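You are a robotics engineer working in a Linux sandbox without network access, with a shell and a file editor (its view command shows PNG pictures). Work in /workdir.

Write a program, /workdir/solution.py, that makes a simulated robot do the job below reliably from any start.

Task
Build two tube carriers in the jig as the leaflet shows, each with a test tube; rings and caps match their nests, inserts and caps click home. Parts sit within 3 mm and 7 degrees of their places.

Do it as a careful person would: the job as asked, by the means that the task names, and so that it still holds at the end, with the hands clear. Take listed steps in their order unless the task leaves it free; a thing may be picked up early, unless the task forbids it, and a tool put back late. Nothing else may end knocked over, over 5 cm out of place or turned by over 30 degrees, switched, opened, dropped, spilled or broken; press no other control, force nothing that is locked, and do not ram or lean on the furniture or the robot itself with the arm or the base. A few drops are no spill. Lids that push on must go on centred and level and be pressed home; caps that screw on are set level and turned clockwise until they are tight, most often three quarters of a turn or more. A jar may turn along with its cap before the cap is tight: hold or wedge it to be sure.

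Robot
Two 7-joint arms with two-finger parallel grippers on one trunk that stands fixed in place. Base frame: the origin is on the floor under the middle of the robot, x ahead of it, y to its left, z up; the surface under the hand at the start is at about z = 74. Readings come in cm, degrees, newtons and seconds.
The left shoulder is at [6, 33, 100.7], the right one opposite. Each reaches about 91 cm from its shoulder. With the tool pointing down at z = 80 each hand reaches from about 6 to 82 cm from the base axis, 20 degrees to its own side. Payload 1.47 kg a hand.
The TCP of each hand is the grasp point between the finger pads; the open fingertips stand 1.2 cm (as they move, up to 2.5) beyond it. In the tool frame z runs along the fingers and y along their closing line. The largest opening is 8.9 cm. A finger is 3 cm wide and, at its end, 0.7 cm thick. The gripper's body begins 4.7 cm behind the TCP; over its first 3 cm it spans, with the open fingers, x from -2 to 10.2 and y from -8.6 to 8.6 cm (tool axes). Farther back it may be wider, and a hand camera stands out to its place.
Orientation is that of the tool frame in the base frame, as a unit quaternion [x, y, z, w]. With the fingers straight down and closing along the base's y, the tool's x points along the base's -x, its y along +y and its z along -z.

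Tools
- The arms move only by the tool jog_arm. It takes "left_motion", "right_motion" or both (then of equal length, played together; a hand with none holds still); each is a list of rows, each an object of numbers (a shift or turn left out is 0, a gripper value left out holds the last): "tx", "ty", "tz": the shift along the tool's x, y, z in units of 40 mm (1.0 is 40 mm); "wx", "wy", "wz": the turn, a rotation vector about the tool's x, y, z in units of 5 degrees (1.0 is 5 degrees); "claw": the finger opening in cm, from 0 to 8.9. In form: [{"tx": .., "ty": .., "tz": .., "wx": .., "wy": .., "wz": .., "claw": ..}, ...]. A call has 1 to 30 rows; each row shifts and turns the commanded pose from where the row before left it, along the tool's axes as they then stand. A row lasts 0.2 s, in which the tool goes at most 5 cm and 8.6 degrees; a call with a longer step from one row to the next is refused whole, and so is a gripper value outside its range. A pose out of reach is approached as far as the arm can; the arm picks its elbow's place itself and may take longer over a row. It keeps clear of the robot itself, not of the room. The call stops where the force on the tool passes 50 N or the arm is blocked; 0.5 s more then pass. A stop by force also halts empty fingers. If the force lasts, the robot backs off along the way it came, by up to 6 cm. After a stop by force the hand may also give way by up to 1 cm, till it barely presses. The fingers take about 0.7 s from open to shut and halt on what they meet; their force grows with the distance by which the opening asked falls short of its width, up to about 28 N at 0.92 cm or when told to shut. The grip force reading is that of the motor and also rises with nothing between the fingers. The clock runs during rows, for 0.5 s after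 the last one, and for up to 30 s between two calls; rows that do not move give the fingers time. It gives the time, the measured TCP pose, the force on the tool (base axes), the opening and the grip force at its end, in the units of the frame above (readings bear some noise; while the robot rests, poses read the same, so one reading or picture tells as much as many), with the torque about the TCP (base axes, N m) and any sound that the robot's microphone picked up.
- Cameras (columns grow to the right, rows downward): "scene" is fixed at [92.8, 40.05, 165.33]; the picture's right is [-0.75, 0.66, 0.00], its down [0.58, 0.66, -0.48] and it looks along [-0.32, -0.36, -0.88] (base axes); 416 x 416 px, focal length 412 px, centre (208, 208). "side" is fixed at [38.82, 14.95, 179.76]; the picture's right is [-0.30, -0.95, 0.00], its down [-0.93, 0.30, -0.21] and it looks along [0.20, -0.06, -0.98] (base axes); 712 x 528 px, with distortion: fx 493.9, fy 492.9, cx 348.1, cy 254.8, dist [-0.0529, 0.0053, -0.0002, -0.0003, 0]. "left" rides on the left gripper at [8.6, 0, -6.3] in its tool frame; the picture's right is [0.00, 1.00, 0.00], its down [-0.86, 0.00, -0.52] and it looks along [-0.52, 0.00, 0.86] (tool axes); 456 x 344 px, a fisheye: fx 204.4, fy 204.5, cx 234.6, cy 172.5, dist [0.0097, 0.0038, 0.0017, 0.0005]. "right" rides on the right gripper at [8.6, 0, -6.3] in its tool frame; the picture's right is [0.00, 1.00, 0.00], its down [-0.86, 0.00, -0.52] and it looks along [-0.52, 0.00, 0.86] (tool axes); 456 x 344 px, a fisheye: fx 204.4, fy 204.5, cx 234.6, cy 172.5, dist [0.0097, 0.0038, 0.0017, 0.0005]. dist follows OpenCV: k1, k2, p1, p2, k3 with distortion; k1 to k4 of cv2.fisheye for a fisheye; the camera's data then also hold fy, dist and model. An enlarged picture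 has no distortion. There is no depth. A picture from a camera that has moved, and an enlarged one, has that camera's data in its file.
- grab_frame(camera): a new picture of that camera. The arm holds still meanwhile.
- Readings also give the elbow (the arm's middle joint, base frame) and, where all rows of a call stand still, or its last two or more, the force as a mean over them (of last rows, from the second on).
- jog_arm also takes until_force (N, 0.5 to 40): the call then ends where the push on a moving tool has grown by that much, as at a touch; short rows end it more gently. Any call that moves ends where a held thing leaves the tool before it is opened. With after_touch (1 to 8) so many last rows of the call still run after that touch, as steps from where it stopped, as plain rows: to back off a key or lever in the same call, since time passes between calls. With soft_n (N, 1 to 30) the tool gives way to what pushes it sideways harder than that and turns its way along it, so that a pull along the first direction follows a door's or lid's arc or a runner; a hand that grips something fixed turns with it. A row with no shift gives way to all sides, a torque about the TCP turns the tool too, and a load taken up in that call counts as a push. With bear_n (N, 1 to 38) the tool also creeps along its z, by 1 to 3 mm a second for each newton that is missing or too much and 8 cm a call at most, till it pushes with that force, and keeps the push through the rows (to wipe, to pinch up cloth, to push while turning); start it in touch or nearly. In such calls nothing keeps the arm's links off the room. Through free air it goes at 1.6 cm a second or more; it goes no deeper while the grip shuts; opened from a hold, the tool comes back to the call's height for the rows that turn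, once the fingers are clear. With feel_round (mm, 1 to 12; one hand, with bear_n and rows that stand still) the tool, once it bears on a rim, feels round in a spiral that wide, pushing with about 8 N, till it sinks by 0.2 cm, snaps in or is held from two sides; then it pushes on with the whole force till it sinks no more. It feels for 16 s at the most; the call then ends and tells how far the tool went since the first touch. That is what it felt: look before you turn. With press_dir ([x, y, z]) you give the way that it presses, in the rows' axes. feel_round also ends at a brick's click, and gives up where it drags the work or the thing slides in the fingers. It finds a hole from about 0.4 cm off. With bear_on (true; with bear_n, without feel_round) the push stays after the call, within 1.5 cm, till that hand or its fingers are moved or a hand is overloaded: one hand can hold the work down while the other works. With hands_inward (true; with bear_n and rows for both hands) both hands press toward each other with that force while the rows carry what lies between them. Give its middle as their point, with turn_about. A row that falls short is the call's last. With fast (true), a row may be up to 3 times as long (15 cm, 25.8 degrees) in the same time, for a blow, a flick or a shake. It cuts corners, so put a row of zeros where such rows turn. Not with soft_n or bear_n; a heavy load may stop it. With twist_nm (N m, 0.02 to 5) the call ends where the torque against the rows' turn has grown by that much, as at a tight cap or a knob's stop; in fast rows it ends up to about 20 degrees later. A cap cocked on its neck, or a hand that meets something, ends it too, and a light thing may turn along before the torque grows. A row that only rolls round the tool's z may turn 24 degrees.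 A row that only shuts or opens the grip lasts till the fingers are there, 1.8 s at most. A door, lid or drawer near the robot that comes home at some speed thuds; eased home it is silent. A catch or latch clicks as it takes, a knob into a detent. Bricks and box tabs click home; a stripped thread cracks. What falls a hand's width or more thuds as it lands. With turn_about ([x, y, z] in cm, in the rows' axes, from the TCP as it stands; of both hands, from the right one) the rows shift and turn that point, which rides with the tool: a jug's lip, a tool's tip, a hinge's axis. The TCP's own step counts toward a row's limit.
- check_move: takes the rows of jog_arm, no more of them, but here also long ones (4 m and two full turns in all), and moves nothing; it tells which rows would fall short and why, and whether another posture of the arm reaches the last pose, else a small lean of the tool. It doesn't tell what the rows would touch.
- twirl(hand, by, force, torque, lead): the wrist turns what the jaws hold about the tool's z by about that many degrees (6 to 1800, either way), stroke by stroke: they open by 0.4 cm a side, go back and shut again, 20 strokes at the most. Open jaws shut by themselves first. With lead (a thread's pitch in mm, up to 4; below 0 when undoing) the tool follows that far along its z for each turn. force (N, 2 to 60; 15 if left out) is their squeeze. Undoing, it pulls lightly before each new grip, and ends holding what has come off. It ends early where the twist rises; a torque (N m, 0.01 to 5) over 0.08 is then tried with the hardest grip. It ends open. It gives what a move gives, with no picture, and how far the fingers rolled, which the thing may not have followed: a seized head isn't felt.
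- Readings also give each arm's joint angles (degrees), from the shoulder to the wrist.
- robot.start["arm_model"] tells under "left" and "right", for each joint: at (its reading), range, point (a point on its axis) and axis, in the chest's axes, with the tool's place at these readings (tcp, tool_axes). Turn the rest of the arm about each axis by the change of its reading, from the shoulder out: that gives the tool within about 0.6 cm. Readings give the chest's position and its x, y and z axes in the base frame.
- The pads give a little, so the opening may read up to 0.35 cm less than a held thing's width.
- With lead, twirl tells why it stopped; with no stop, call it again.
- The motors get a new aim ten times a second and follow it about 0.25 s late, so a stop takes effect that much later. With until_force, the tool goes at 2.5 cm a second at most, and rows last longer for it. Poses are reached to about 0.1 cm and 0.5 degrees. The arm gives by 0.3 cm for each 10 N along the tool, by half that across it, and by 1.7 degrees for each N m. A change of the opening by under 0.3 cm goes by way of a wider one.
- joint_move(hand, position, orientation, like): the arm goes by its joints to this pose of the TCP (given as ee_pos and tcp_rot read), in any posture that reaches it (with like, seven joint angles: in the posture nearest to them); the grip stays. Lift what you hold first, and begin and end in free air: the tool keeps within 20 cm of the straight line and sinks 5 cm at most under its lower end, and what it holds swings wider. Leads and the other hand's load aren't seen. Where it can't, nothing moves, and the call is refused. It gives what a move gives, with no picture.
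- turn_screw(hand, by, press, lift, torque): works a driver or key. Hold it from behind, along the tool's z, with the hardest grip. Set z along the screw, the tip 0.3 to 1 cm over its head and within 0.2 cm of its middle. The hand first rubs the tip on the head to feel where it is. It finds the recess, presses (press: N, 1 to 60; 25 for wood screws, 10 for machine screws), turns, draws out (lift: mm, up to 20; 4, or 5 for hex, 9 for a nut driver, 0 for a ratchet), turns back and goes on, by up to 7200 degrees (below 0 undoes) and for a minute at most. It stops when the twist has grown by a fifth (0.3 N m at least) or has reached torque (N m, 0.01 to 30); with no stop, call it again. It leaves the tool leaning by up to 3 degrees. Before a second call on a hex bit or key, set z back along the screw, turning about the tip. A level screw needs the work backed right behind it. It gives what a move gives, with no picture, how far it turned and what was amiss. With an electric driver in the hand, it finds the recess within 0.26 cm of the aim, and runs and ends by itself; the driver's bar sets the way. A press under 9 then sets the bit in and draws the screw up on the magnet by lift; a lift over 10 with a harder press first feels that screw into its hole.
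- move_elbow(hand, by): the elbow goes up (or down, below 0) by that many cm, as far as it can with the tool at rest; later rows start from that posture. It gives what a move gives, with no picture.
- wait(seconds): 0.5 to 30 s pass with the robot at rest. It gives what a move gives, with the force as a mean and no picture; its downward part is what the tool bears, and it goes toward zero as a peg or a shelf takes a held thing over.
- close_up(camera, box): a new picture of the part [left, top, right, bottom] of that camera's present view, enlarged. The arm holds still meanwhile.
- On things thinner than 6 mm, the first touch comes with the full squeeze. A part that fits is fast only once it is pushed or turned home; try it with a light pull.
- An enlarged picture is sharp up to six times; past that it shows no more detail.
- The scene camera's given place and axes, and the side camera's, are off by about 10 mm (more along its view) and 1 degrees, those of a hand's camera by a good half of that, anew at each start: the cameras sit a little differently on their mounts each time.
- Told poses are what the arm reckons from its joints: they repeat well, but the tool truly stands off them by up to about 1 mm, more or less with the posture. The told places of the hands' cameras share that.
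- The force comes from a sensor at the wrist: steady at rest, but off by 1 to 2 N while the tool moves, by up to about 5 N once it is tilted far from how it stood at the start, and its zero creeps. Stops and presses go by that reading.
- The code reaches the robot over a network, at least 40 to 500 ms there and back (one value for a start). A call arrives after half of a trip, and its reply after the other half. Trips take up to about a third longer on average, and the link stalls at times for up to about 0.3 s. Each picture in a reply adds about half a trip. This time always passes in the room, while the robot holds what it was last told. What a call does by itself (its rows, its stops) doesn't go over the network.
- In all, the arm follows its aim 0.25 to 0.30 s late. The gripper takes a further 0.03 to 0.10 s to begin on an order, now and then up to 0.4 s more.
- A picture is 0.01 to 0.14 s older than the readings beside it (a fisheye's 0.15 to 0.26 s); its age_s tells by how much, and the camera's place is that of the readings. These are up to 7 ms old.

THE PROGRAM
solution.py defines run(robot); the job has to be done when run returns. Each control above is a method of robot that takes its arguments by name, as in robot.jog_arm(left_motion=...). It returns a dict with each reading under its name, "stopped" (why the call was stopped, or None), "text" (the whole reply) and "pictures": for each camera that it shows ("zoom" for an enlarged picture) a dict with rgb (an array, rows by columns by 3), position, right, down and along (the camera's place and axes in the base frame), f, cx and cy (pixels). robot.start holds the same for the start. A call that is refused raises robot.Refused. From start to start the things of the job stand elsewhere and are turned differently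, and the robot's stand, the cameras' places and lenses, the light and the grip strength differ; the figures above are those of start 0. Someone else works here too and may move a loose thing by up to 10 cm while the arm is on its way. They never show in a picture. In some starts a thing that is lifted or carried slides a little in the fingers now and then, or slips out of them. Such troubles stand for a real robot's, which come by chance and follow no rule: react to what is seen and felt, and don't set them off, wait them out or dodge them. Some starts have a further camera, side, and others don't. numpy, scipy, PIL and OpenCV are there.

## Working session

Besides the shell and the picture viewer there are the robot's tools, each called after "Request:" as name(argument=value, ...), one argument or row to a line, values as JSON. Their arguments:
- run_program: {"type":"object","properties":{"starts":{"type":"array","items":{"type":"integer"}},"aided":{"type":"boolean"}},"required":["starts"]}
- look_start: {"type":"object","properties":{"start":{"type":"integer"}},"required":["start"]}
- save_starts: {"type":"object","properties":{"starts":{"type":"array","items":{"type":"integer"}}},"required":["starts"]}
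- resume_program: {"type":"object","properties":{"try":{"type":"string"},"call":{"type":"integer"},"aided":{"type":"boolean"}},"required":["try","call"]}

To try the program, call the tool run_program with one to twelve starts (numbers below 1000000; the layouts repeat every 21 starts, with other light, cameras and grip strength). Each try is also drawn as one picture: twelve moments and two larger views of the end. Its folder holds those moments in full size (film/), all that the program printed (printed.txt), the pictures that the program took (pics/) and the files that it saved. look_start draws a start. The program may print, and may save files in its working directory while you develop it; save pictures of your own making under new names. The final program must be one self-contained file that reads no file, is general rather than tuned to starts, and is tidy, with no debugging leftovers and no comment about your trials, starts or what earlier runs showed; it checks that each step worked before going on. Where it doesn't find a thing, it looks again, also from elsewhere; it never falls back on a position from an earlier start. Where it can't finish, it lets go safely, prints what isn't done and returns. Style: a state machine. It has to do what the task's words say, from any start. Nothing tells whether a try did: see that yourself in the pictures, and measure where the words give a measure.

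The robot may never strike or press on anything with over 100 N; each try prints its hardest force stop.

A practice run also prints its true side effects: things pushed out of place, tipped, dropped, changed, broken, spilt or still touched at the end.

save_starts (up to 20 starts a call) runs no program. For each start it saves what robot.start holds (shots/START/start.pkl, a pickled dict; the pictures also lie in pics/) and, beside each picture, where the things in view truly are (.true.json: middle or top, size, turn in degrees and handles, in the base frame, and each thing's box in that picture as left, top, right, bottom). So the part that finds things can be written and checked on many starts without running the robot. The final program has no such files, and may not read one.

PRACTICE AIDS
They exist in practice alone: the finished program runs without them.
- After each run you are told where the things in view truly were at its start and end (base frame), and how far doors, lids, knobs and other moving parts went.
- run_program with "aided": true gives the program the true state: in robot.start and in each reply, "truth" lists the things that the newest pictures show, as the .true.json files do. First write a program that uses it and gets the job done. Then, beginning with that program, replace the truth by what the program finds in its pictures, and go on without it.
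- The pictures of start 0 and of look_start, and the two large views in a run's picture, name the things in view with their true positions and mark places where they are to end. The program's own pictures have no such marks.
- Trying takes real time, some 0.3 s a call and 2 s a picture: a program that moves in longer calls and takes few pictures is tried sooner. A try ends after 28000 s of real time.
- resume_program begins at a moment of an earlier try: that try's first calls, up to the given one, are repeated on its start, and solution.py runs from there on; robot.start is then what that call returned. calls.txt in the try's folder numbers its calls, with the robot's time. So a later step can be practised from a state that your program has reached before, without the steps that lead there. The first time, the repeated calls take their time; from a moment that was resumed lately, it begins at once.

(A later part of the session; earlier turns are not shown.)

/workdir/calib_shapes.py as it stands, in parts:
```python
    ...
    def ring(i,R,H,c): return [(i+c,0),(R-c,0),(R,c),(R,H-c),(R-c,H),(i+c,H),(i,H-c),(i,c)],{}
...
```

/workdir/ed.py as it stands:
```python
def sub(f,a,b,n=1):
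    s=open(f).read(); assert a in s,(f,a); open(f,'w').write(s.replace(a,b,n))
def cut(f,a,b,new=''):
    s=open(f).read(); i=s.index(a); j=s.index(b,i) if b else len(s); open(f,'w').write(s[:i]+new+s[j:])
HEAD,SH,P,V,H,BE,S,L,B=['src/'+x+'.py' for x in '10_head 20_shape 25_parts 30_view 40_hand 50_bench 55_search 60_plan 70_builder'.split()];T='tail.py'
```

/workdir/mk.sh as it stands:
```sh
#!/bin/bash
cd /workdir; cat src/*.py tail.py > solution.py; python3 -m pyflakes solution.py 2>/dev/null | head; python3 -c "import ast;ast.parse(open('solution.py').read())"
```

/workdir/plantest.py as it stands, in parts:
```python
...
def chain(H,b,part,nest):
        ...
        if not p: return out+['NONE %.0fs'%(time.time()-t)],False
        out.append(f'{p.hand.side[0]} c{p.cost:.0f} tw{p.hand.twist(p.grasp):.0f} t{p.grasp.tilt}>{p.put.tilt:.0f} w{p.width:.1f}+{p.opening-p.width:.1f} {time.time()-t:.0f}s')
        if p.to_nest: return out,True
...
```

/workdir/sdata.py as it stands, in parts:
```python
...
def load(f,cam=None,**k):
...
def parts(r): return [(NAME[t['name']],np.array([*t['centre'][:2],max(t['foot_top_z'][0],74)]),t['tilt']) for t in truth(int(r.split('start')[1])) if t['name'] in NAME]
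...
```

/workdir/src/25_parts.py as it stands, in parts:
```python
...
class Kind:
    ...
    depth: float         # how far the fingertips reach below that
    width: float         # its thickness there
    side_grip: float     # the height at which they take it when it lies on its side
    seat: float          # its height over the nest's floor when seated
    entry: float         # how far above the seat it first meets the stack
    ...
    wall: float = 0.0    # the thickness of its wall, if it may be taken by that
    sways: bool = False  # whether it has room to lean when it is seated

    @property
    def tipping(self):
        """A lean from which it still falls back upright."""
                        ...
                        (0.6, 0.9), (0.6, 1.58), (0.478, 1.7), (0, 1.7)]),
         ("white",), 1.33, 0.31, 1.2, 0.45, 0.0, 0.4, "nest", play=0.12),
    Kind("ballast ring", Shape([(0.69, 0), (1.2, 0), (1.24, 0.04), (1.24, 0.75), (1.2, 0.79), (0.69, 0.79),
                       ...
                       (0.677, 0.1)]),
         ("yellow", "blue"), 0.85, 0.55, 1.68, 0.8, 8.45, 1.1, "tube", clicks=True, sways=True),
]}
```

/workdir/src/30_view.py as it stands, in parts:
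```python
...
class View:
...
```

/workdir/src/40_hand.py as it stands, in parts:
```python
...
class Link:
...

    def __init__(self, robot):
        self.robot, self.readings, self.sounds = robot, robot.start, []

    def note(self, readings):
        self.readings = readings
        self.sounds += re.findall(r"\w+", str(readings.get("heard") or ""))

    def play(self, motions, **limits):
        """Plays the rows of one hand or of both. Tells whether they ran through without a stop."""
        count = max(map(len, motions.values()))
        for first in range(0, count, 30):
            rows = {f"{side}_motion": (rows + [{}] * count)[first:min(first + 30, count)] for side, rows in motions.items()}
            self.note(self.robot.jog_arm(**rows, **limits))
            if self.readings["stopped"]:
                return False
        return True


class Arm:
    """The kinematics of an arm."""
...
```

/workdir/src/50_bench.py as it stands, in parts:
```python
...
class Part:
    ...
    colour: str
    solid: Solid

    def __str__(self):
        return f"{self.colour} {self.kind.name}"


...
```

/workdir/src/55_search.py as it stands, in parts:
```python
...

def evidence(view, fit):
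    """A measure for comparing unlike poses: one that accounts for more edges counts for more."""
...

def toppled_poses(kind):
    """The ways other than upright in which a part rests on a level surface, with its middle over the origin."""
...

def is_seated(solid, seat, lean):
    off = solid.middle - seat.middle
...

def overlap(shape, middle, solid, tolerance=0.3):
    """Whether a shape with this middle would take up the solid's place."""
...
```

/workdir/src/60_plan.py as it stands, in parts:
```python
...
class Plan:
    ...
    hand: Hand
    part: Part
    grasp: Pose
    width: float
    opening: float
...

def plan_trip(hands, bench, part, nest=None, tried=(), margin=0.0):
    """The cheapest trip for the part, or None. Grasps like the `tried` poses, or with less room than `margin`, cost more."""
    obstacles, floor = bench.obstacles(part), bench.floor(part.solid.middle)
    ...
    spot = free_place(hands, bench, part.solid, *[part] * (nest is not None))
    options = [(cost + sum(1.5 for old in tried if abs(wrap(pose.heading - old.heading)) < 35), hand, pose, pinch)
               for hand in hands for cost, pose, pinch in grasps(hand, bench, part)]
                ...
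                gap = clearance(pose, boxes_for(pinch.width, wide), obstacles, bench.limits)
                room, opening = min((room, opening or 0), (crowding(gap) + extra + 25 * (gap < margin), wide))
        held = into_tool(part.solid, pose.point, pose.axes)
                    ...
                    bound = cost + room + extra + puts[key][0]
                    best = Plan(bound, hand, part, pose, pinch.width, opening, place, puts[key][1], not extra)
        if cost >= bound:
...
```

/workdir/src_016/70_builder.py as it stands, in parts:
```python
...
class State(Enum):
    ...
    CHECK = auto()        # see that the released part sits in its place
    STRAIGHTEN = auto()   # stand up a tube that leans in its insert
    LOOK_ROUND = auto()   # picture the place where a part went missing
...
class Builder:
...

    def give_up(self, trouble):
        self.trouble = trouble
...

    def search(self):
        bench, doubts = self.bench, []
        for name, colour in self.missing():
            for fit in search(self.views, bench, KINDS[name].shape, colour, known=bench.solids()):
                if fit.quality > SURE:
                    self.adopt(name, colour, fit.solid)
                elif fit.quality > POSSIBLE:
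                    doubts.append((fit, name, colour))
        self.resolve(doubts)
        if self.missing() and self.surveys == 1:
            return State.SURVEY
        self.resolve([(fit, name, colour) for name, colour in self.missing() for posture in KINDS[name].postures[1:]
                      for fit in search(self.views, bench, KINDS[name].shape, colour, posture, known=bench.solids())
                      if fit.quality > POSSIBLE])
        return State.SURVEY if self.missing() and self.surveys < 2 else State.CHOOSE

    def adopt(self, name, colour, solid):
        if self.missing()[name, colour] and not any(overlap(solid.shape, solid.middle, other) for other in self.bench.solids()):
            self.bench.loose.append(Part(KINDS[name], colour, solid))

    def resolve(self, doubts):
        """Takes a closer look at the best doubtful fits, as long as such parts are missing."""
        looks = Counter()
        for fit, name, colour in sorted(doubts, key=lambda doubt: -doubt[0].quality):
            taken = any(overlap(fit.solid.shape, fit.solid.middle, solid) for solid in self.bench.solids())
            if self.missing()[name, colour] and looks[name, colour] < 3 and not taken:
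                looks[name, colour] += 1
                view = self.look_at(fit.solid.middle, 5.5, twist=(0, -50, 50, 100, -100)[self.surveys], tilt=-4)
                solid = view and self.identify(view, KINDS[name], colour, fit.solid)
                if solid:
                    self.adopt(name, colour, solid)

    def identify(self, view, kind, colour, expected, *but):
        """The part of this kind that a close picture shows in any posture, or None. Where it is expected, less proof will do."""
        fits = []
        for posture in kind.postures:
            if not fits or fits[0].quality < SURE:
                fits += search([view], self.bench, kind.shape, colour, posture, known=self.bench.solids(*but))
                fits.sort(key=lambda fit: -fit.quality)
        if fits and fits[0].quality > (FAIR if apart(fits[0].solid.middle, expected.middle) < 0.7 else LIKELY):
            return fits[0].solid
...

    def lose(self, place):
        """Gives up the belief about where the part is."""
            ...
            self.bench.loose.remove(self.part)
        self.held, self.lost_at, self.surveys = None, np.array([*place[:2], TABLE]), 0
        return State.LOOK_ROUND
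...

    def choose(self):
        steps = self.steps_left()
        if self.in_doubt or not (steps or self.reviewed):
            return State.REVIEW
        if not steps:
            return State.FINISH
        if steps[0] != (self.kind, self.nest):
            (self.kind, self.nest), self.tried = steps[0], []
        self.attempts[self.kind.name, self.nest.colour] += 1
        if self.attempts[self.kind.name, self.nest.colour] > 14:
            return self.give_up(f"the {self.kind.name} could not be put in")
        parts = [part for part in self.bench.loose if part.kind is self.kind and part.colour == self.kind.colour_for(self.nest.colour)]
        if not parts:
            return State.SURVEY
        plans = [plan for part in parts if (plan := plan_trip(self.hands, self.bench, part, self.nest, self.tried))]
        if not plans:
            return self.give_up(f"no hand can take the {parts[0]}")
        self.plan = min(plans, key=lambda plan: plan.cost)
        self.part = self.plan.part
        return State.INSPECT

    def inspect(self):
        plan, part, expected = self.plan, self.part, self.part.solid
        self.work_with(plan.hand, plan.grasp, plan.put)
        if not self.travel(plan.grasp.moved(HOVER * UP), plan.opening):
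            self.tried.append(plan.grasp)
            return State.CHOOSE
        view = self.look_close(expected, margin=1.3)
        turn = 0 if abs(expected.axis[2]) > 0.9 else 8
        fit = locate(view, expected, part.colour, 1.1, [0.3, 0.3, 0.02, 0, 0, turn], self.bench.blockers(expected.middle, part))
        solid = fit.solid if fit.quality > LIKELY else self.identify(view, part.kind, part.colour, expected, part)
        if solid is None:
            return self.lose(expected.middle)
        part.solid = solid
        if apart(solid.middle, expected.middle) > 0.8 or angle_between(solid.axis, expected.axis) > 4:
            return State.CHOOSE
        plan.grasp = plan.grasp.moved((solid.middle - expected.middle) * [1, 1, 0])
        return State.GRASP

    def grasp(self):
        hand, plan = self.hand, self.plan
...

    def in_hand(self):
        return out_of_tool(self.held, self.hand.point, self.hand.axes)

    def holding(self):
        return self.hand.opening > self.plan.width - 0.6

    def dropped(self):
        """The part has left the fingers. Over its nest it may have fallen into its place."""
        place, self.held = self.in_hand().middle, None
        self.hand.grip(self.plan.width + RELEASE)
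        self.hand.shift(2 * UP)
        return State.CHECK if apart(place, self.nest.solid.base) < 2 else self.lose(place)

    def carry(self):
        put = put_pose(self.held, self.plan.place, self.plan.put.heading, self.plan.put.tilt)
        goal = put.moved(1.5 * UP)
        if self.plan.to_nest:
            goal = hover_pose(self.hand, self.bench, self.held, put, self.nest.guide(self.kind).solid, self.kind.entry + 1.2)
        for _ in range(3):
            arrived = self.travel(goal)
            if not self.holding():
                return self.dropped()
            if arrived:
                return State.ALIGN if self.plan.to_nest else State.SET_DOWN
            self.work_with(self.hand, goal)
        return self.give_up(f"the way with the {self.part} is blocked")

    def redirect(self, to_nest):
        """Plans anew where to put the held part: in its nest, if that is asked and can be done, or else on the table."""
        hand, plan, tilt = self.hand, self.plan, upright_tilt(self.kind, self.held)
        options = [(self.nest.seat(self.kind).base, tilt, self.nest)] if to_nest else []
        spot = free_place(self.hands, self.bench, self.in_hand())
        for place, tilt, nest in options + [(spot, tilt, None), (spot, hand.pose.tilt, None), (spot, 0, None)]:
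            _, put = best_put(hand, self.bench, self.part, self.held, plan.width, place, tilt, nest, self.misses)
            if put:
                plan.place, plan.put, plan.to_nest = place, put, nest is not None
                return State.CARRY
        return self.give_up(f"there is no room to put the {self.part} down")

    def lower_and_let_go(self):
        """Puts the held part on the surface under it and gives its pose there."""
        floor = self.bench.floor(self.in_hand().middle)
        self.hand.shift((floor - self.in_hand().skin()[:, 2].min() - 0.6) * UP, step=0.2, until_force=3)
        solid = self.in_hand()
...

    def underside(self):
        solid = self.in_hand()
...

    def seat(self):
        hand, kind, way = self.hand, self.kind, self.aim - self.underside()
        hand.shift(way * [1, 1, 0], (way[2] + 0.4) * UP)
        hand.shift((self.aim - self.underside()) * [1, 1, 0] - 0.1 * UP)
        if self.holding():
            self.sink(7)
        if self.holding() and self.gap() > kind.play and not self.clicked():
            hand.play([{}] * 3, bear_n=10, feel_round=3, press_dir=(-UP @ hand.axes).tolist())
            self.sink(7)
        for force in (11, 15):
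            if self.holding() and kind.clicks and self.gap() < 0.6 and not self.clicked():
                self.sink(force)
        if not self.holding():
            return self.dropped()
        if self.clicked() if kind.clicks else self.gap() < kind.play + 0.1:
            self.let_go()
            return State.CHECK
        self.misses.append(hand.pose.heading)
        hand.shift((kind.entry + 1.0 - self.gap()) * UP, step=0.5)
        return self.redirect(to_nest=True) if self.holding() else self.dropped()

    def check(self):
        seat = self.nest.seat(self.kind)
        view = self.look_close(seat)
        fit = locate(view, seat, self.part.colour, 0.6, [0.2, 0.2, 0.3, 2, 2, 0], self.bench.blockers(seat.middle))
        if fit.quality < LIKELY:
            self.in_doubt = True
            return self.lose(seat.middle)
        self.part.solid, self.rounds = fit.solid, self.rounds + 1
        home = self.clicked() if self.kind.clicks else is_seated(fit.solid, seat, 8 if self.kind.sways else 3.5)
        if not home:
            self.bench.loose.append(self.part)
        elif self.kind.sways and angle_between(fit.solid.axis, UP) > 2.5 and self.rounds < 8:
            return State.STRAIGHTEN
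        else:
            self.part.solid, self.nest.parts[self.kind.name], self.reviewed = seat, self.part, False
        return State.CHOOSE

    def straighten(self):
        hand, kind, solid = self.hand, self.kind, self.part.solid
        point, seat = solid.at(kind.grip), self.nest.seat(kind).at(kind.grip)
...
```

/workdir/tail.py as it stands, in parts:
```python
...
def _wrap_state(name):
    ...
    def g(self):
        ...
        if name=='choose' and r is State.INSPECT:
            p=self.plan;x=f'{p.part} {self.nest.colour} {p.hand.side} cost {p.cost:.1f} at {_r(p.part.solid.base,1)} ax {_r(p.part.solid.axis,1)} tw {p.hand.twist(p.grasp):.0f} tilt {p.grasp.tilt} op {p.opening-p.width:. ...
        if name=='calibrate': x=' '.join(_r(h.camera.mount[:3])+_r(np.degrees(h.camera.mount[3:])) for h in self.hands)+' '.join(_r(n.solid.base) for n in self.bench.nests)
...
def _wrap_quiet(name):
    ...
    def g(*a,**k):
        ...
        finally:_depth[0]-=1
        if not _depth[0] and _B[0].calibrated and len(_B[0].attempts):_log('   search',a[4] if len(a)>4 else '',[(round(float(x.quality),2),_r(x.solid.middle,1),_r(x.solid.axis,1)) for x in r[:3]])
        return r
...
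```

```bash
cd /workdir; python3 - <<'E'
from ed import *
# ---- kinds
sub(P,'''    sways: bool = False  # whether it has room to lean when it is seated
''','''    sways: bool = False  # whether it has room to lean when it is seated
    plain_end: int = 0   # 1 if only its top is a plain face, -1 if only its underside is
    relief: float = 0.0  # how much darker than its rim the middle of the other end is at the least
''')
sub(P,'0.4, "nest", play=0.12)','0.4, "nest", play=0.12, plain_end=-1, relief=0.03)')
sub(P,'1.1, "tube", clicks=True, sways=True)','1.1, "tube", clicks=True, sways=True, plain_end=1, relief=0.2)')
# ---- bench
sub(BE,'''    solid: Solid

    def __str__(self):''','''    solid: Solid
    tried: list = field(default_factory=list)       # the grasps that have failed on it
    margin: float = 0.0                             # the room that the fingers should have round it

    def __str__(self):''')
# ---- search
cut(S,'def evidence(','def toppled_poses','''def hollowness(view, kind, solid):
    """How much darker the middle of the solid's plain end looks than its rim, or None if that end is turned away."""
    end = solid.middle + solid.axis * kind.plain_end * solid.shape.height / 2
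    if unit(view.eye - end) @ solid.axis * kind.plain_end < 0.25:
        return None
    frame, radius = frame_about(solid.axis, level(0)), solid.shape.radius
    rings = [end + circle(share * radius, 0, 0.05) @ frame.T for share in (0.45, 0.91)]
    rings = [ring[view.shows(ring)] for ring in rings]
    if min(map(len, rings)) < 10:
        return None
    middle, rim = (np.mean(view.tints(view.project(ring))[2]) for ring in rings)
    return float(rim - middle)


def plainness(view, kind, solid):
    """A factor on the trust in a pose that has the part's plain end toward the camera, by whether it looks plain."""
    hollow = hollowness(view, kind, solid)
    return 1.0 if hollow is None else 1.1 if hollow < kind.relief else 0.6


def evidence(view, kind, fit):
    """A measure for comparing unlike poses: one that accounts for more edges counts for more, and so does standing upright."""
    length = fit.solid.edges(view.eye, 0.1)[2].sum() * 0.1
    return fit.quality * np.sqrt(length) * plainness(view, kind, fit.solid) * (1.08 if fit.solid.axis[2] > 0.995 else 1.0)


def locate_anyhow(view, bench, kind, colour, place, reach, known):
    """The best fit of a part that lies in any way within `reach` of the place, even on top of the known solids."""
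    def is_new(solid):
        return not any(other.shape is solid.shape and apart(other.middle, solid.middle) < 1.2 for other in known)

    def fitted(solid):
        for widths in (WIDE, WIDE[2:]):
            fit = refine(view, solid, [0.5, 0.5, 0.8, 12, 12, 12], known, widths=widths)
            solid = fit.solid
        fit.quality *= min(1.0, colour_share(view, solid, colour, known) / 0.7, fit.in_view / 0.5)
        fit.quality *= (0.4 + 0.6 * standing_out(view, solid)) * is_new(solid)
        fit.quality *= solid.skin()[:, 2].min() > bench.floor(solid.middle) - 0.9
        return fit

    floor, guesses = bench.floor(place), []
    top = max([floor + 1] + [solid.skin()[:, 2].max() for solid in known if apart(solid.middle, place) < reach])
    axes = [np.cos(lean) * UP + np.sin(lean) * level(heading) for lean in np.radians(np.arange(0, 91 if kind.symmetric else 181, 18))
            for heading in np.linspace(0, 360, int(19 * np.sin(lean)) + 1, endpoint=False)]
    for axis, height in itertools.product(axes, np.arange(floor, min(top + 0.7, floor + 6), 1.4)):
        solid = centred(kind.shape, place, axis).resting_on(height)
        for score, guess in slide(view, solid, reach, peaks=2, cell=0.08):
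            turn = np.cross(unit(solid.middle - view.eye), unit(guess.middle - view.eye))
            if is_new(guess):
                guesses.append((score, guess.turned(Rotation.from_rotvec(turn), guess.middle)))
    guesses = sorted(guesses, key=lambda guess: -guess[0])[:150]
    guesses.sort(key=lambda guess: -guess[0] * colour_share(view, guess[1], colour))
    nothing = Fit(Solid(kind.shape, place), 0.0, 0.0, np.eye(3))
    best = max([nothing] + [fitted(solid) for _, solid in guesses[:24]], key=lambda fit: fit.quality)
    if best.quality < POSSIBLE:
        return best
    ray, axis = unit(best.solid.middle - view.eye), best.solid.axis
    mirrored = 2 * (axis @ ray) * ray - axis
    rivals = [fitted(guess) for other in (axis, -axis, mirrored, -mirrored, UP) for depth in (0, -0.8)
              for _, guess in slide(view, centred(kind.shape, best.solid.middle + depth * ray, other), 1.0, cell=0.05)]
    best = max([best] + rivals, key=lambda fit: evidence(view, kind, fit))
    best.solid = settled(view, kind, best.solid, bench.floor(best.solid.middle))
    return best


def settled(view, kind, solid, floor):
    """The solid upright if it nearly is, and on the floor if it nearly is, at the same place in the picture."""
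    axis = -solid.axis if kind.symmetric and solid.axis[2] < 0 else solid.axis
    solid = centred(solid.shape, solid.middle, np.sign(axis[2]) * UP if abs(axis[2]) > 0.996 else axis)
    height = solid.resting_on(floor).middle[2]
    if solid.middle[2] - height < 0.3:
        return centred(solid.shape, view.on_level(view.project(solid.middle), height), solid.axis)
    return solid


def identify(view, bench, kind, colour, place, *but):
    """The solid of a part of this kind that a close picture shows near the place, in any posture, or None."""
    known = bench.solids(*but)
    fits = search([view], bench, kind.shape, colour, known=known)[:1]
    if not fits or fits[0].quality * plainness(view, kind, fits[0].solid) < 0.66:
        fits.append(locate_anyhow(view, bench, kind, colour, place, 4.0, bench.blockers(place, *but)))
    fits = [fit for fit in fits if fit.quality > (LIKELY if fit.solid.axis[2] == 1 or apart(fit.solid.middle, place) < 0.7 else SURE)]
    return max(fits, key=lambda fit: evidence(view, kind, fit)).solid if fits else None


''')
# ---- plan
sub(L,'''    width: float
    opening: float
    place''','''    pinch: Pinch
    opening: float
    place''')
sub(L,'''def plan_trip(hands, bench, part, nest=None, tried=(), margin=0.0):
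    """The cheapest trip for the part, or None. Grasps like the `tried` poses, or with less room than `margin`, cost more."""''','''def plan_trip(hands, bench, part, nest=None):
    """The cheapest trip for the part toward the nest, or without a nest out of the way. None if there is none."""''')
sub(L,'for old in tried if','for old in part.tried if')
sub(L,'(gap < margin)','(gap < part.margin)')
sub(L,'Plan(bound, hand, part, pose, pinch.width, opening','Plan(bound, hand, part, nest, pose, pinch, opening')
sub(L,'''    part: Part
    grasp''','''    part: Part
    nest: Nest
    grasp''')

# ---- builder
sub(B,'''    STRAIGHTEN = auto()''','''    PRESS = auto()        # push home a part that is in its place but has not clicked
    STRAIGHTEN = auto()''')
cut(B,'    def __init__(self, robot):','    def give_up','''    def __init__(self, robot):
        self.link, self.bench = Link(robot), Bench()
        self.hands = [Hand(self.link, "left"), Hand(self.link, "right")]
        self.hand = self.hands[0]
        self.views, self.calibrated, self.surveys, self.looks = [], False, 0, []
        self.part = self.kind = self.nest = self.plan = self.held = self.aim = self.lost_at = None
        self.attempts, self.visits, self.misses = Counter(), Counter(), []
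        self.reviewed, self.in_doubt, self.trouble = False, False, None

    def run(self):
        state = State.SURVEY
        while state is not State.DONE:
            self.visits[state] += 1
            try:
                state = getattr(self, state.name.lower())()
            except self.link.robot.Refused as refusal:
                state = State.DONE if state is State.FINISH else self.give_up(f"the robot refused a call: {refusal}")

''')
cut(B,'    def search(self):','    def lose(','''    def search(self):
        self.resolve(self.scan(lambda kind: [None]))
        if self.surveys != 1:
            self.resolve(self.scan(toppled_poses) + self.hunches())
        return State.SURVEY if self.missing() and self.surveys < 2 else State.CHOOSE

    def scan(self, postures):
        """Adopts the missing parts that the views clearly show upright, and lists (quality, name, colour, place) for the doubtful ones."""
        doubts = []
        for name, colour in self.missing():
            for poses in postures(KINDS[name]):
                for fit in search(self.views, self.bench, KINDS[name].shape, colour, poses, known=self.bench.solids()):
                    if fit.quality > SURE and poses is None:
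                        self.adopt(name, colour, fit.solid)
                    elif fit.quality > POSSIBLE / (1 + (self.surveys > 2)):
                        doubts.append((fit.quality, name, colour, fit.solid.middle))
        return doubts

    def hunches(self):
        """Places worth a close look although the views show nothing there: where a part went missing, and the nests."""
        bench, places = self.bench, []
        if self.lost_at is not None:
            places = [np.array([*self.lost_at[:2], bench.floor(self.lost_at) + 1])]
            if bench.jig.covers(self.lost_at, 4) or self.surveys > 1:
                places += [nest.solid.at(1) for nest in bench.nests]
        return [(SURE - 0.01 * apart(place, self.lost_at), *part, place) for part in self.missing() for place in places]

    def adopt(self, name, colour, solid):
        if self.missing()[name, colour] and not any(overlap(solid.shape, solid.middle, other) for other in self.bench.solids()):
            self.bench.loose.append(Part(KINDS[name], colour, solid))

    def resolve(self, doubts):
        """Takes a closer look at the most promising places, as long as such parts are missing."""
        def earlier_looks(name, place, first=0):
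            return sum(name == other and apart(place, there) < 2 for other, there in self.looks[first:])

        first, budget = len(self.looks), Counter()
        for _, name, colour, place in sorted(doubts, key=lambda doubt: 0.15 * earlier_looks(doubt[1], doubt[3]) - doubt[0]):
            taken = any(overlap(KINDS[name].shape, place, part.solid, 1.2) for part in self.bench.loose)
            if self.missing()[name, colour] and budget[name, colour] < 4 and not taken and not earlier_looks(name, place, first):
                view = self.look_at(place, 5.5, twist=(0, -60, 60, 110, -110)[earlier_looks(name, place) % 5], tilt=-4)
                budget[name, colour] += 1
                self.looks.append((name, place))
                solid = view and identify(view, self.bench, KINDS[name], colour, place)
                if solid:
                    self.bench.loose.append(Part(KINDS[name], colour, solid))

''')
cut(B,'    def choose(self):','    def in_hand(','''    def choose(self):
        bench, steps = self.bench, self.steps_left()
        self.visits.clear()
        if self.in_doubt or not (steps or self.reviewed):
            return State.REVIEW
        if not steps:
            return State.FINISH
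        kind = steps[0][0]
        self.attempts[kind.name] += 1
        if self.attempts[kind.name] > 20:
            return self.give_up(f"a {kind.name} could not be put in")
        jobs = [(part, nest) for other, nest in steps for part in bench.loose
                if other is kind is part.kind and part.colour == kind.colour_for(nest.colour)]
        if not jobs:
            return State.SURVEY
        on_jig = [(part, nest) for part, nest in jobs if bench.jig.covers(part.solid.middle)]
        neighbours = [(other, None) for other in bench.loose if any(apart(other.solid.middle, part.solid.middle) < 7 for part, _ in jobs)]
        for some in (on_jig, jobs, neighbours):
            plans = [plan for part, nest in some if (plan := plan_trip(self.hands, bench, part, nest))]
            if plans:
                self.plan = min(plans, key=lambda plan: plan.cost)
                self.part, self.kind, self.nest = self.plan.part, self.plan.part.kind, self.plan.nest
                return State.INSPECT
        return self.give_up(f"no hand can take the {jobs[0][0]}")

    def inspect(self):
        plan, part, expected = self.plan, self.part, self.part.solid
        self.work_with(plan.hand, plan.grasp, plan.put)
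        if not self.travel(plan.grasp.moved(HOVER * UP), plan.opening):
            part.tried.append(plan.grasp)
            return State.CHOOSE
        resting = expected.skin()[:, 2].min() < self.bench.floor(expected.middle) + 0.05
        upright = resting and expected.axis[2] > 0.999
        view = self.look_close(expected, margin=1.3)
        spread = [0.3, 0.3, 0.02 if resting else 0.3, *([0, 0, 0] if upright else [4, 4, 8])]
        fit = locate(view, expected, part.colour, 1.1, spread, self.bench.blockers(expected.middle, part))
        solid = fit.solid
        if fit.quality * plainness(view, part.kind, solid) < (SURE if upright else 0.66):
            solid = identify(view, self.bench, part.kind, part.colour, expected.middle, part)
        if solid is None and fit.quality < LIKELY:
            return self.lose(expected.middle)
        part.solid = solid = solid or fit.solid
        axis = solid.axis * (np.sign(solid.axis @ expected.axis) if part.kind.symmetric else 1)
        if np.linalg.norm(solid.middle - expected.middle) > 0.8 or angle_between(axis, expected.axis) > 8:
            return State.CHOOSE
        plan.grasp = plan.grasp.moved(solid.middle - expected.middle)
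        return State.GRASP

    def grasp(self):
        hand, plan, part = self.hand, self.plan, self.part
        hand.shift(plan.grasp.point - hand.point + 2.6 * UP)
        hand.shift(plan.grasp.point - hand.point, step=0.5, until_force=6)
        if hand.point[2] < plan.grasp.point[2] + 0.25:
            hand.grip(0)
            if self.holding() and hand.opening < plan.pinch.width + 0.3:
                self.held = into_tool(part.solid, hand.point, hand.axes)
                if plan.pinch.square:
                    self.held = centred(self.held.shape, self.held.middle * [1, 0, 1], unit(self.held.axis * [1, 0, 1]))
                self.bench.loose.remove(part)
                part.tried, part.margin, self.misses = [], 0.0, []
                self.link.sounds.clear()
                return State.CARRY
            hand.grip(plan.opening)
        else:
            part.margin += 0.15
        part.tried.append(plan.grasp)
        hand.shift(HOVER * UP)
        return State.CHOOSE if len(part.tried) % 4 else self.lose(part.solid.middle)

''')
cut(B,'    def holding(self):','    def underside(','''    def holding(self):
        return self.hand.opening > self.plan.pinch.width - 0.45

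    def dropped(self):
        """The part has left the fingers. Over its nest it may have fallen into its place."""
        place = self.in_hand().middle
        self.let_go(2.0)
        return State.CHECK if self.plan.to_nest and apart(place, self.nest.solid.base) < 2 else self.lose(place)

    def carry(self):
        put = put_pose(self.held, self.plan.place, self.plan.put.heading, self.plan.put.tilt)
        goal = put.moved(1.5 * UP)
        if self.plan.to_nest:
            goal = hover_pose(self.hand, self.bench, self.held, put, self.nest.guide(self.kind).solid, self.kind.entry + 1.2)
        for _ in range(3):
            arrived = self.travel(goal)
            if not self.holding():
                return self.dropped()
            if arrived:
                return State.ALIGN if self.plan.to_nest else State.SET_DOWN
            self.work_with(self.hand, goal)
        return self.give_up(f"the way with the {self.part} is blocked")

    def redirect(self, to_nest):
        """Plans anew where to put the held part: in its nest, if that is asked and can be done, or else on the table."""
        hand, plan, kind, tilt = self.hand, self.plan, self.kind, upright_tilt(self.kind, self.held)
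        options = [(self.nest.seat(kind).base, tilt, self.nest)] if to_nest else []
        spot = free_place(self.hands, self.bench, self.in_hand())
        options += [(spot, other, None) for other in (tilt, tilt + kind.tipping, tilt - kind.tipping, hand.pose.tilt, 0)]
        for place, tilt, nest in options:
            _, put = best_put(hand, self.bench, self.part, self.held, plan.pinch.width, place, tilt, nest, self.misses)
            if put:
                plan.place, plan.put, plan.to_nest = place, put, nest is not None
                return State.CARRY
        return self.give_up(f"there is no room to put the {self.part} down")

    def lower_and_let_go(self):
        """Puts the held part on the surface under it and gives the pose in which it should come to rest."""
        floor = self.bench.floor(self.in_hand().middle)
        self.hand.shift((floor - self.in_hand().skin()[:, 2].min() - 0.6) * UP, step=0.2, until_force=3)
        solid = self.in_hand()
        self.let_go()
        if (abs(solid.axis[2]) if self.kind.symmetric else solid.axis[2]) > np.cos(np.radians(self.kind.tipping + 3)):
            solid = centred(solid.shape, solid.middle, UP)
        return solid.resting_on(floor)

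    def set_down(self):
        self.part.solid = self.lower_and_let_go()
        self.bench.loose.append(self.part)
        return State.CHOOSE

    def let_go(self, lift=HOVER):
        self.hand.grip(self.plan.pinch.width + RELEASE)
        self.held = None
        self.hand.shift(lift * UP)

    # ------------------------------------------------------------ putting it in

    def align(self):
        hand, kind, guide = self.hand, self.kind, self.nest.guide(self.kind)
        view = self.look_close(self.in_hand(), guide.solid)
        held = locate_held(view, hand, self.in_hand(), self.part.colour)
        if held.quality < LIKELY:
            return self.redirect(to_nest=False)
        self.held = into_tool(held.solid, hand.point, hand.axes)
        blockers = [held.solid] + self.bench.blockers(guide.solid.middle, guide)
        lean = 2.0 if kind.guide == "tube" else 0.2
        target = locate(view, guide.solid, guide.colour, 0.7, [0.2, 0.2, 0.02, lean, lean, 0], blockers)
        if target.quality < FAIR or self.visits[State.ALIGN] > 4:
            self.in_doubt = True
            return self.redirect(to_nest=False)
        if abs(upright_tilt(kind, self.held) - hand.pose.tilt) > 3:
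            return self.redirect(to_nest=True)
        self.aim = target.solid.at(self.nest.seat(kind).base[2] + kind.entry - target.solid.base[2])
        return State.SEAT

''')
cut(B,'    def seat(self):','    def straighten(','''    def seat(self):
        hand, kind, way = self.hand, self.kind, self.aim - self.underside()
        if hand.shift(way * [1, 1, 0], (way[2] + 0.4) * UP, step=0.5, until_force=10) and self.holding():
            hand.shift((self.aim - self.underside()) * [1, 1, 0] - 0.1 * UP)
            if self.holding():
                self.sink(7)
        if self.holding() and kind.play < self.gap() < kind.entry + 0.25 and not self.clicked():
            hand.play([{}] * 3, bear_n=10, feel_round=3, press_dir=(-UP @ hand.axes).tolist())
            self.sink(7)
        if not self.holding():
            return self.dropped()
        if self.clicked() or self.gap() < (0.5 if kind.clicks else kind.play + 0.1):
            self.let_go()
            return State.CHECK
        self.misses.append(hand.pose.heading)
        hand.shift(max(kind.entry + 1.0 - self.gap(), 0.7) * UP, step=0.5)
        return self.redirect(to_nest=True) if self.holding() else self.dropped()

    def check(self):
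        kind, seat = self.kind, self.nest.seat(self.kind)
        view = self.look_close(seat)
        fit = locate(view, seat, self.part.colour, 0.6, [0.2, 0.2, 0.3, 2, 2, 0], self.bench.blockers(seat.middle))
        placed = fit.quality * plainness(view, kind, fit.solid) > LIKELY and is_placed(kind, fit.solid, seat)
        if not placed and not (kind.clicks and self.clicked() and fit.quality > FAIR):
            self.in_doubt = True
            return self.lose(seat.middle)
        self.part.solid = fit.solid
        if kind.clicks and not self.clicked() and self.visits[State.PRESS] < 2:
            return State.PRESS
        if kind.sways and angle_between(fit.solid.axis, UP) > 2.5 and self.visits[State.STRAIGHTEN] < 3:
            return State.STRAIGHTEN
        self.part.solid, self.nest.parts[kind.name], self.reviewed = seat, self.part, False
        return State.CHOOSE

    def press(self):
        hand, shape = self.hand, self.kind.shape
        opening = max(2 * shape.radius - 1.6, 0)
        pose = grip_pose(self.part.solid.at(shape.height), 0, hand.pose.heading, 0, opening)
        self.travel(pose.moved(2 * UP), opening)
        hand.shift(pose.point - hand.point + 0.6 * UP)
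        hand.shift(-1.8 * UP, step=0.2, until_force=5 + 4 * self.visits[State.PRESS])
        hand.shift(2 * UP)
        self.let_go(2.5)
        return State.CHECK

''')
sub(B,"self.held, self.lost_at, self.surveys = None, np.array([*place[:2], TABLE]), 0","self.held, self.lost_at, self.surveys, self.looks = None, np.array([*place[:2], TABLE]), 0, []")
cut(S,'def is_seated','def overlap','''def is_placed(kind, solid, seat):
    """Whether the solid is in its seat or, if it has yet to click, just above it."""
    off = solid.middle - seat.middle
    upright = angle_between(solid.axis, seat.axis) < (8 if kind.sways else 3.5)
    return upright and np.hypot(*off[:2]) < 0.55 and -0.3 < off[2] < (0.8 if kind.clicks else 0.3)


''')
E
grep -n "plan.width\|is_seated\|self.rounds\|self.tried" src/*.py tail.py; grep -h "CHECK>" runs/016_*/log.txt | grep -o "d\[[^]]*\] a[0-9.]*" | python3 -c "
import sys,re,numpy as np
A=np.array([[float(x) for x in re.findall(r'-?[\d.]+',l)] for l in sys.stdin]);print(np.percentile(A,[0,2,50,98,100],axis=0).round(2))"
```

```text
[[-0.25 -0.26 -0.1   0.  ]
 [-0.17 -0.22 -0.06  0.1 ]
 [ 0.01  0.    0.08  0.4 ]
 [ 0.26  0.2   0.19  1.53]
 [ 0.73  0.36  0.24  3.6 ]]
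```

```bash
cd /workdir; python3 - <<'E'
from ed import *
sub(B,"placed = fit.quality * plainness(view, kind, fit.solid) > LIKELY and","placed = fit.quality > LIKELY and")
sub(T,"p.opening-p.width","p.opening-p.pinch.width")
sub(T,"{self.nest.colour} {p.hand.side}","{self.nest and self.nest.colour} {p.hand.side} w{p.pinch.width:.1f}")
sub(T,"_log('   search',a[4] if len(a)>4 else '',","(r and r[0].quality>.3) and _log('   search',a[3],len(a[4] or []) if len(a)>4 else '',")
open(T,'a').write('''
_TRUTH=[[]];_TN={'ballast ring':'ballast ring','body':'carrier body','foot':'carrier foot','insert':'carrier insert','tube':'empty test tube','marker ring':'marker ring','cap':'test tube cap'}
def _true(kind,near):
    c=[t for t in _TRUTH[0] if t['name']==_TN[kind.name]]
    if not c: return ''
    t=min(c,key=lambda t:apart(np.array(t['centre'],float),near));return f"TRUE {_r(t['centre'],1)} tilt {t.get('tilt')} turn {t.get('turn')}"
def _save(view,solid,name):
    im=((view.rgb[:,:,::-1]/255.)**.8*255).astype(np.uint8).copy()
    if solid is not None:
        for q in view.project(outline(view,solid,(),6)[0]): cv2.circle(im,tuple(int(c) for c in np.round(q*16)),12,(0,255,0),-1,cv2.LINE_AA,4)
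    _N[0]+=1;cv2.imwrite(f'o{_N[0]:03d}_{name}.jpg',im);return f'o{_N[0]:03d}'
_anyhow=locate_anyhow
def locate_anyhow(view,bench,kind,*a):
    _depth[0]+=1;f=_anyhow(view,bench,kind,*a);_depth[0]-=1
    _log('   anyhow',kind.name,f'q{f.quality:.2f}',_r(f.solid.middle,1),_r(f.solid.axis),'hol',hollowness(view,kind,f.solid));return f
_ident=identify
def identify(view,bench,kind,colour,place,*but):
    s=_ident(view,bench,kind,colour,place,*but);o=_save(view,s,'ident_'+kind.name[:4])
    v=_B[0].hand.lens;pickle.dump(dict(pic=view.pic,mount=view.camera.mount,tc=view.camera.table_colour,blockers=[vars(b) for b in view.blockers],kind=kind.name,colour=colour,place=place,
        known=[(next((k for k in KINDS if KINDS[k].shape is x.shape),'nest' if x.shape is NEST else 'holder'),x.base,x.axis) for x in bench.solids(*but)],truth=_TRUTH[0]),open(o+'.pkl','wb'))
    _log('  IDENT',o,kind.name,'at',_r(place,1),'->',s and (_r(s.middle,1),_r(s.axis)),_true(kind,place if s is None else s.middle));return s
_vi=View.__init__
def _v(self,picture,*a):
    _vi(self,picture,*a);self.pic=picture
View.__init__=_v
class _Spy:
    def __init__(s,r): s._r=r
    def __getattr__(s,n):
        f=getattr(s._r,n)
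        if n not in('close_up','grab_frame'): return f
        def g(**k):
            x=f(**k);_TRUTH[0]=(x.get('truth') or []);_TRUTH[0]=_TRUTH[0]['things'] if isinstance(_TRUTH[0],dict) else _TRUTH[0];return x
        return g
_insp=Builder.inspect
def _i(self):
    r=_insp(self)
    if _FITS and not self.kind.symmetric and _FITS[0][2].quality>.4:
        v,_,f=_FITS[0];k=self.kind;s=centred(k.shape,f.solid.middle,-f.solid.axis)
        if k.name=='foot': s=s.moved(-0.8*f.solid.axis)
        g=locate(v,s,self.part.colour,.4,[.3,.3,.02,0,0,0],self.bench.blockers(s.middle,self.part))
        _log('   flip',k.name,f'q{g.quality:.2f} ratio {evidence(v,k,g)/evidence(v,k,f):.2f}',[None if h is None else round(h,3) for h in (hollowness(v,k,f.solid),hollowness(v,k,g.solid))],_true(k,s.middle))
    return r
Builder.inspect=_i
_run=run
def run(robot):
    _STRESS.update(on='truth' in robot.start,rng=np.random.default_rng(int(np.asarray(robot.start['pictures']['left']['rgb']).sum())))
    _STRESS['k0']=_STRESS['rng'].integers(0,5)
    _run(_Spy(robot))
_STRESS={'modes':{}}
def _mode(b):
    if not _STRESS['on'] or not b.held or not b.plan.to_nest: return None
    key=(b.kind.name,len(b.steps_left()))
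    if key not in _STRESS['modes']:
        _STRESS['modes'][key]=_STRESS['rng'].choice(['none','carry','tumble','seat'],p=[.5,.13,.19,.18]) if list(KINDS).index(b.kind.name)>=_STRESS['k0'] else 'none'
    return key,_STRESS['modes'][key]
def _drop(b,rows,key):
    _log('  STRESS',key,_STRESS['modes'][key]);_STRESS['modes'][key]='none'
    rows[max(len(rows)-2,0)]['claw']=min(b.plan.pinch.width+.7,8.9);b.hand.play(rows+[{}]*4);b.hand.shift(1.5*UP);b.hand.grip(0)
_trav=Builder.travel
def _tr(self,goal,opening=None):
    m=_mode(self);h=self.hand;rng=_STRESS['rng']
    if m and m[1] in('carry','tumble'):
        poses=path(h,self.bench,goal,boxes_for(h.opening,h.opening,self.held),1.8);poses=poses[:max(3,int(len(poses)*rng.uniform(.25,.9)))]
        if m[1]=='tumble':
            p=poses[-1].moved(3*UP);q=Pose(p.point,p.heading,rng.uniform(-62,-35));poses+=[p]+h.route(p,q)+[q]*2
        _drop(self,h.rows(poses),m[0]);return False
    return _trav(self,goal,opening)
Builder.travel=_tr
_seat=Builder.seat
def _s(self):
    m=_mode(self);h=self.hand
    if m and m[1]=='seat':
        way=self.aim-self.underside();u=_STRESS['rng'].uniform(.3,1.1)
        h.shift(way*[1,1,0]*min(u,1));_drop(self,[{},{}],m[0]);r=self.dropped();_log('SEAT>'+r.name);return r
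    return _seat(self)
Builder.seat=_s
''')
E
./mk.sh; python3 -c "
import json;print(json.load(open('shots/15/pics/000_scene.true.json'))['things'][5])"; python3 plantest.py 0 2>&1 | tail -3
```

```text
{'name': 'empty test tube', 'centre': [48.9, -18.1, 78.2], 'size': [1.3, 1.3, 7.5], 'yaw': 41.0, 'tilt': 0, 'foot_top_z': [74.4, 81.9], 'box': [197, 226, 203, 247]}
    out.append(f'{p.hand.side[0]} c{p.cost:.0f} tw{p.hand.twist(p.grasp):.0f} t{p.grasp.tilt}>{p.put.tilt:.0f} w{p.width:.1f}+{p.opening-p.width:.1f} {time.time()-t:.0f}s')
                                                                                                                 ^^^^^^^
AttributeError: 'Plan' object has no attribute 'width'
```

```bash
cd /workdir; sed -i 's/p\.width/p.pinch.width/g' plantest.py; sed -i "s/t.get('turn')/t.get('yaw')/; s/ turn {t/ yaw {t/" tail.py; ./mk.sh
```

```text
(no output)
```

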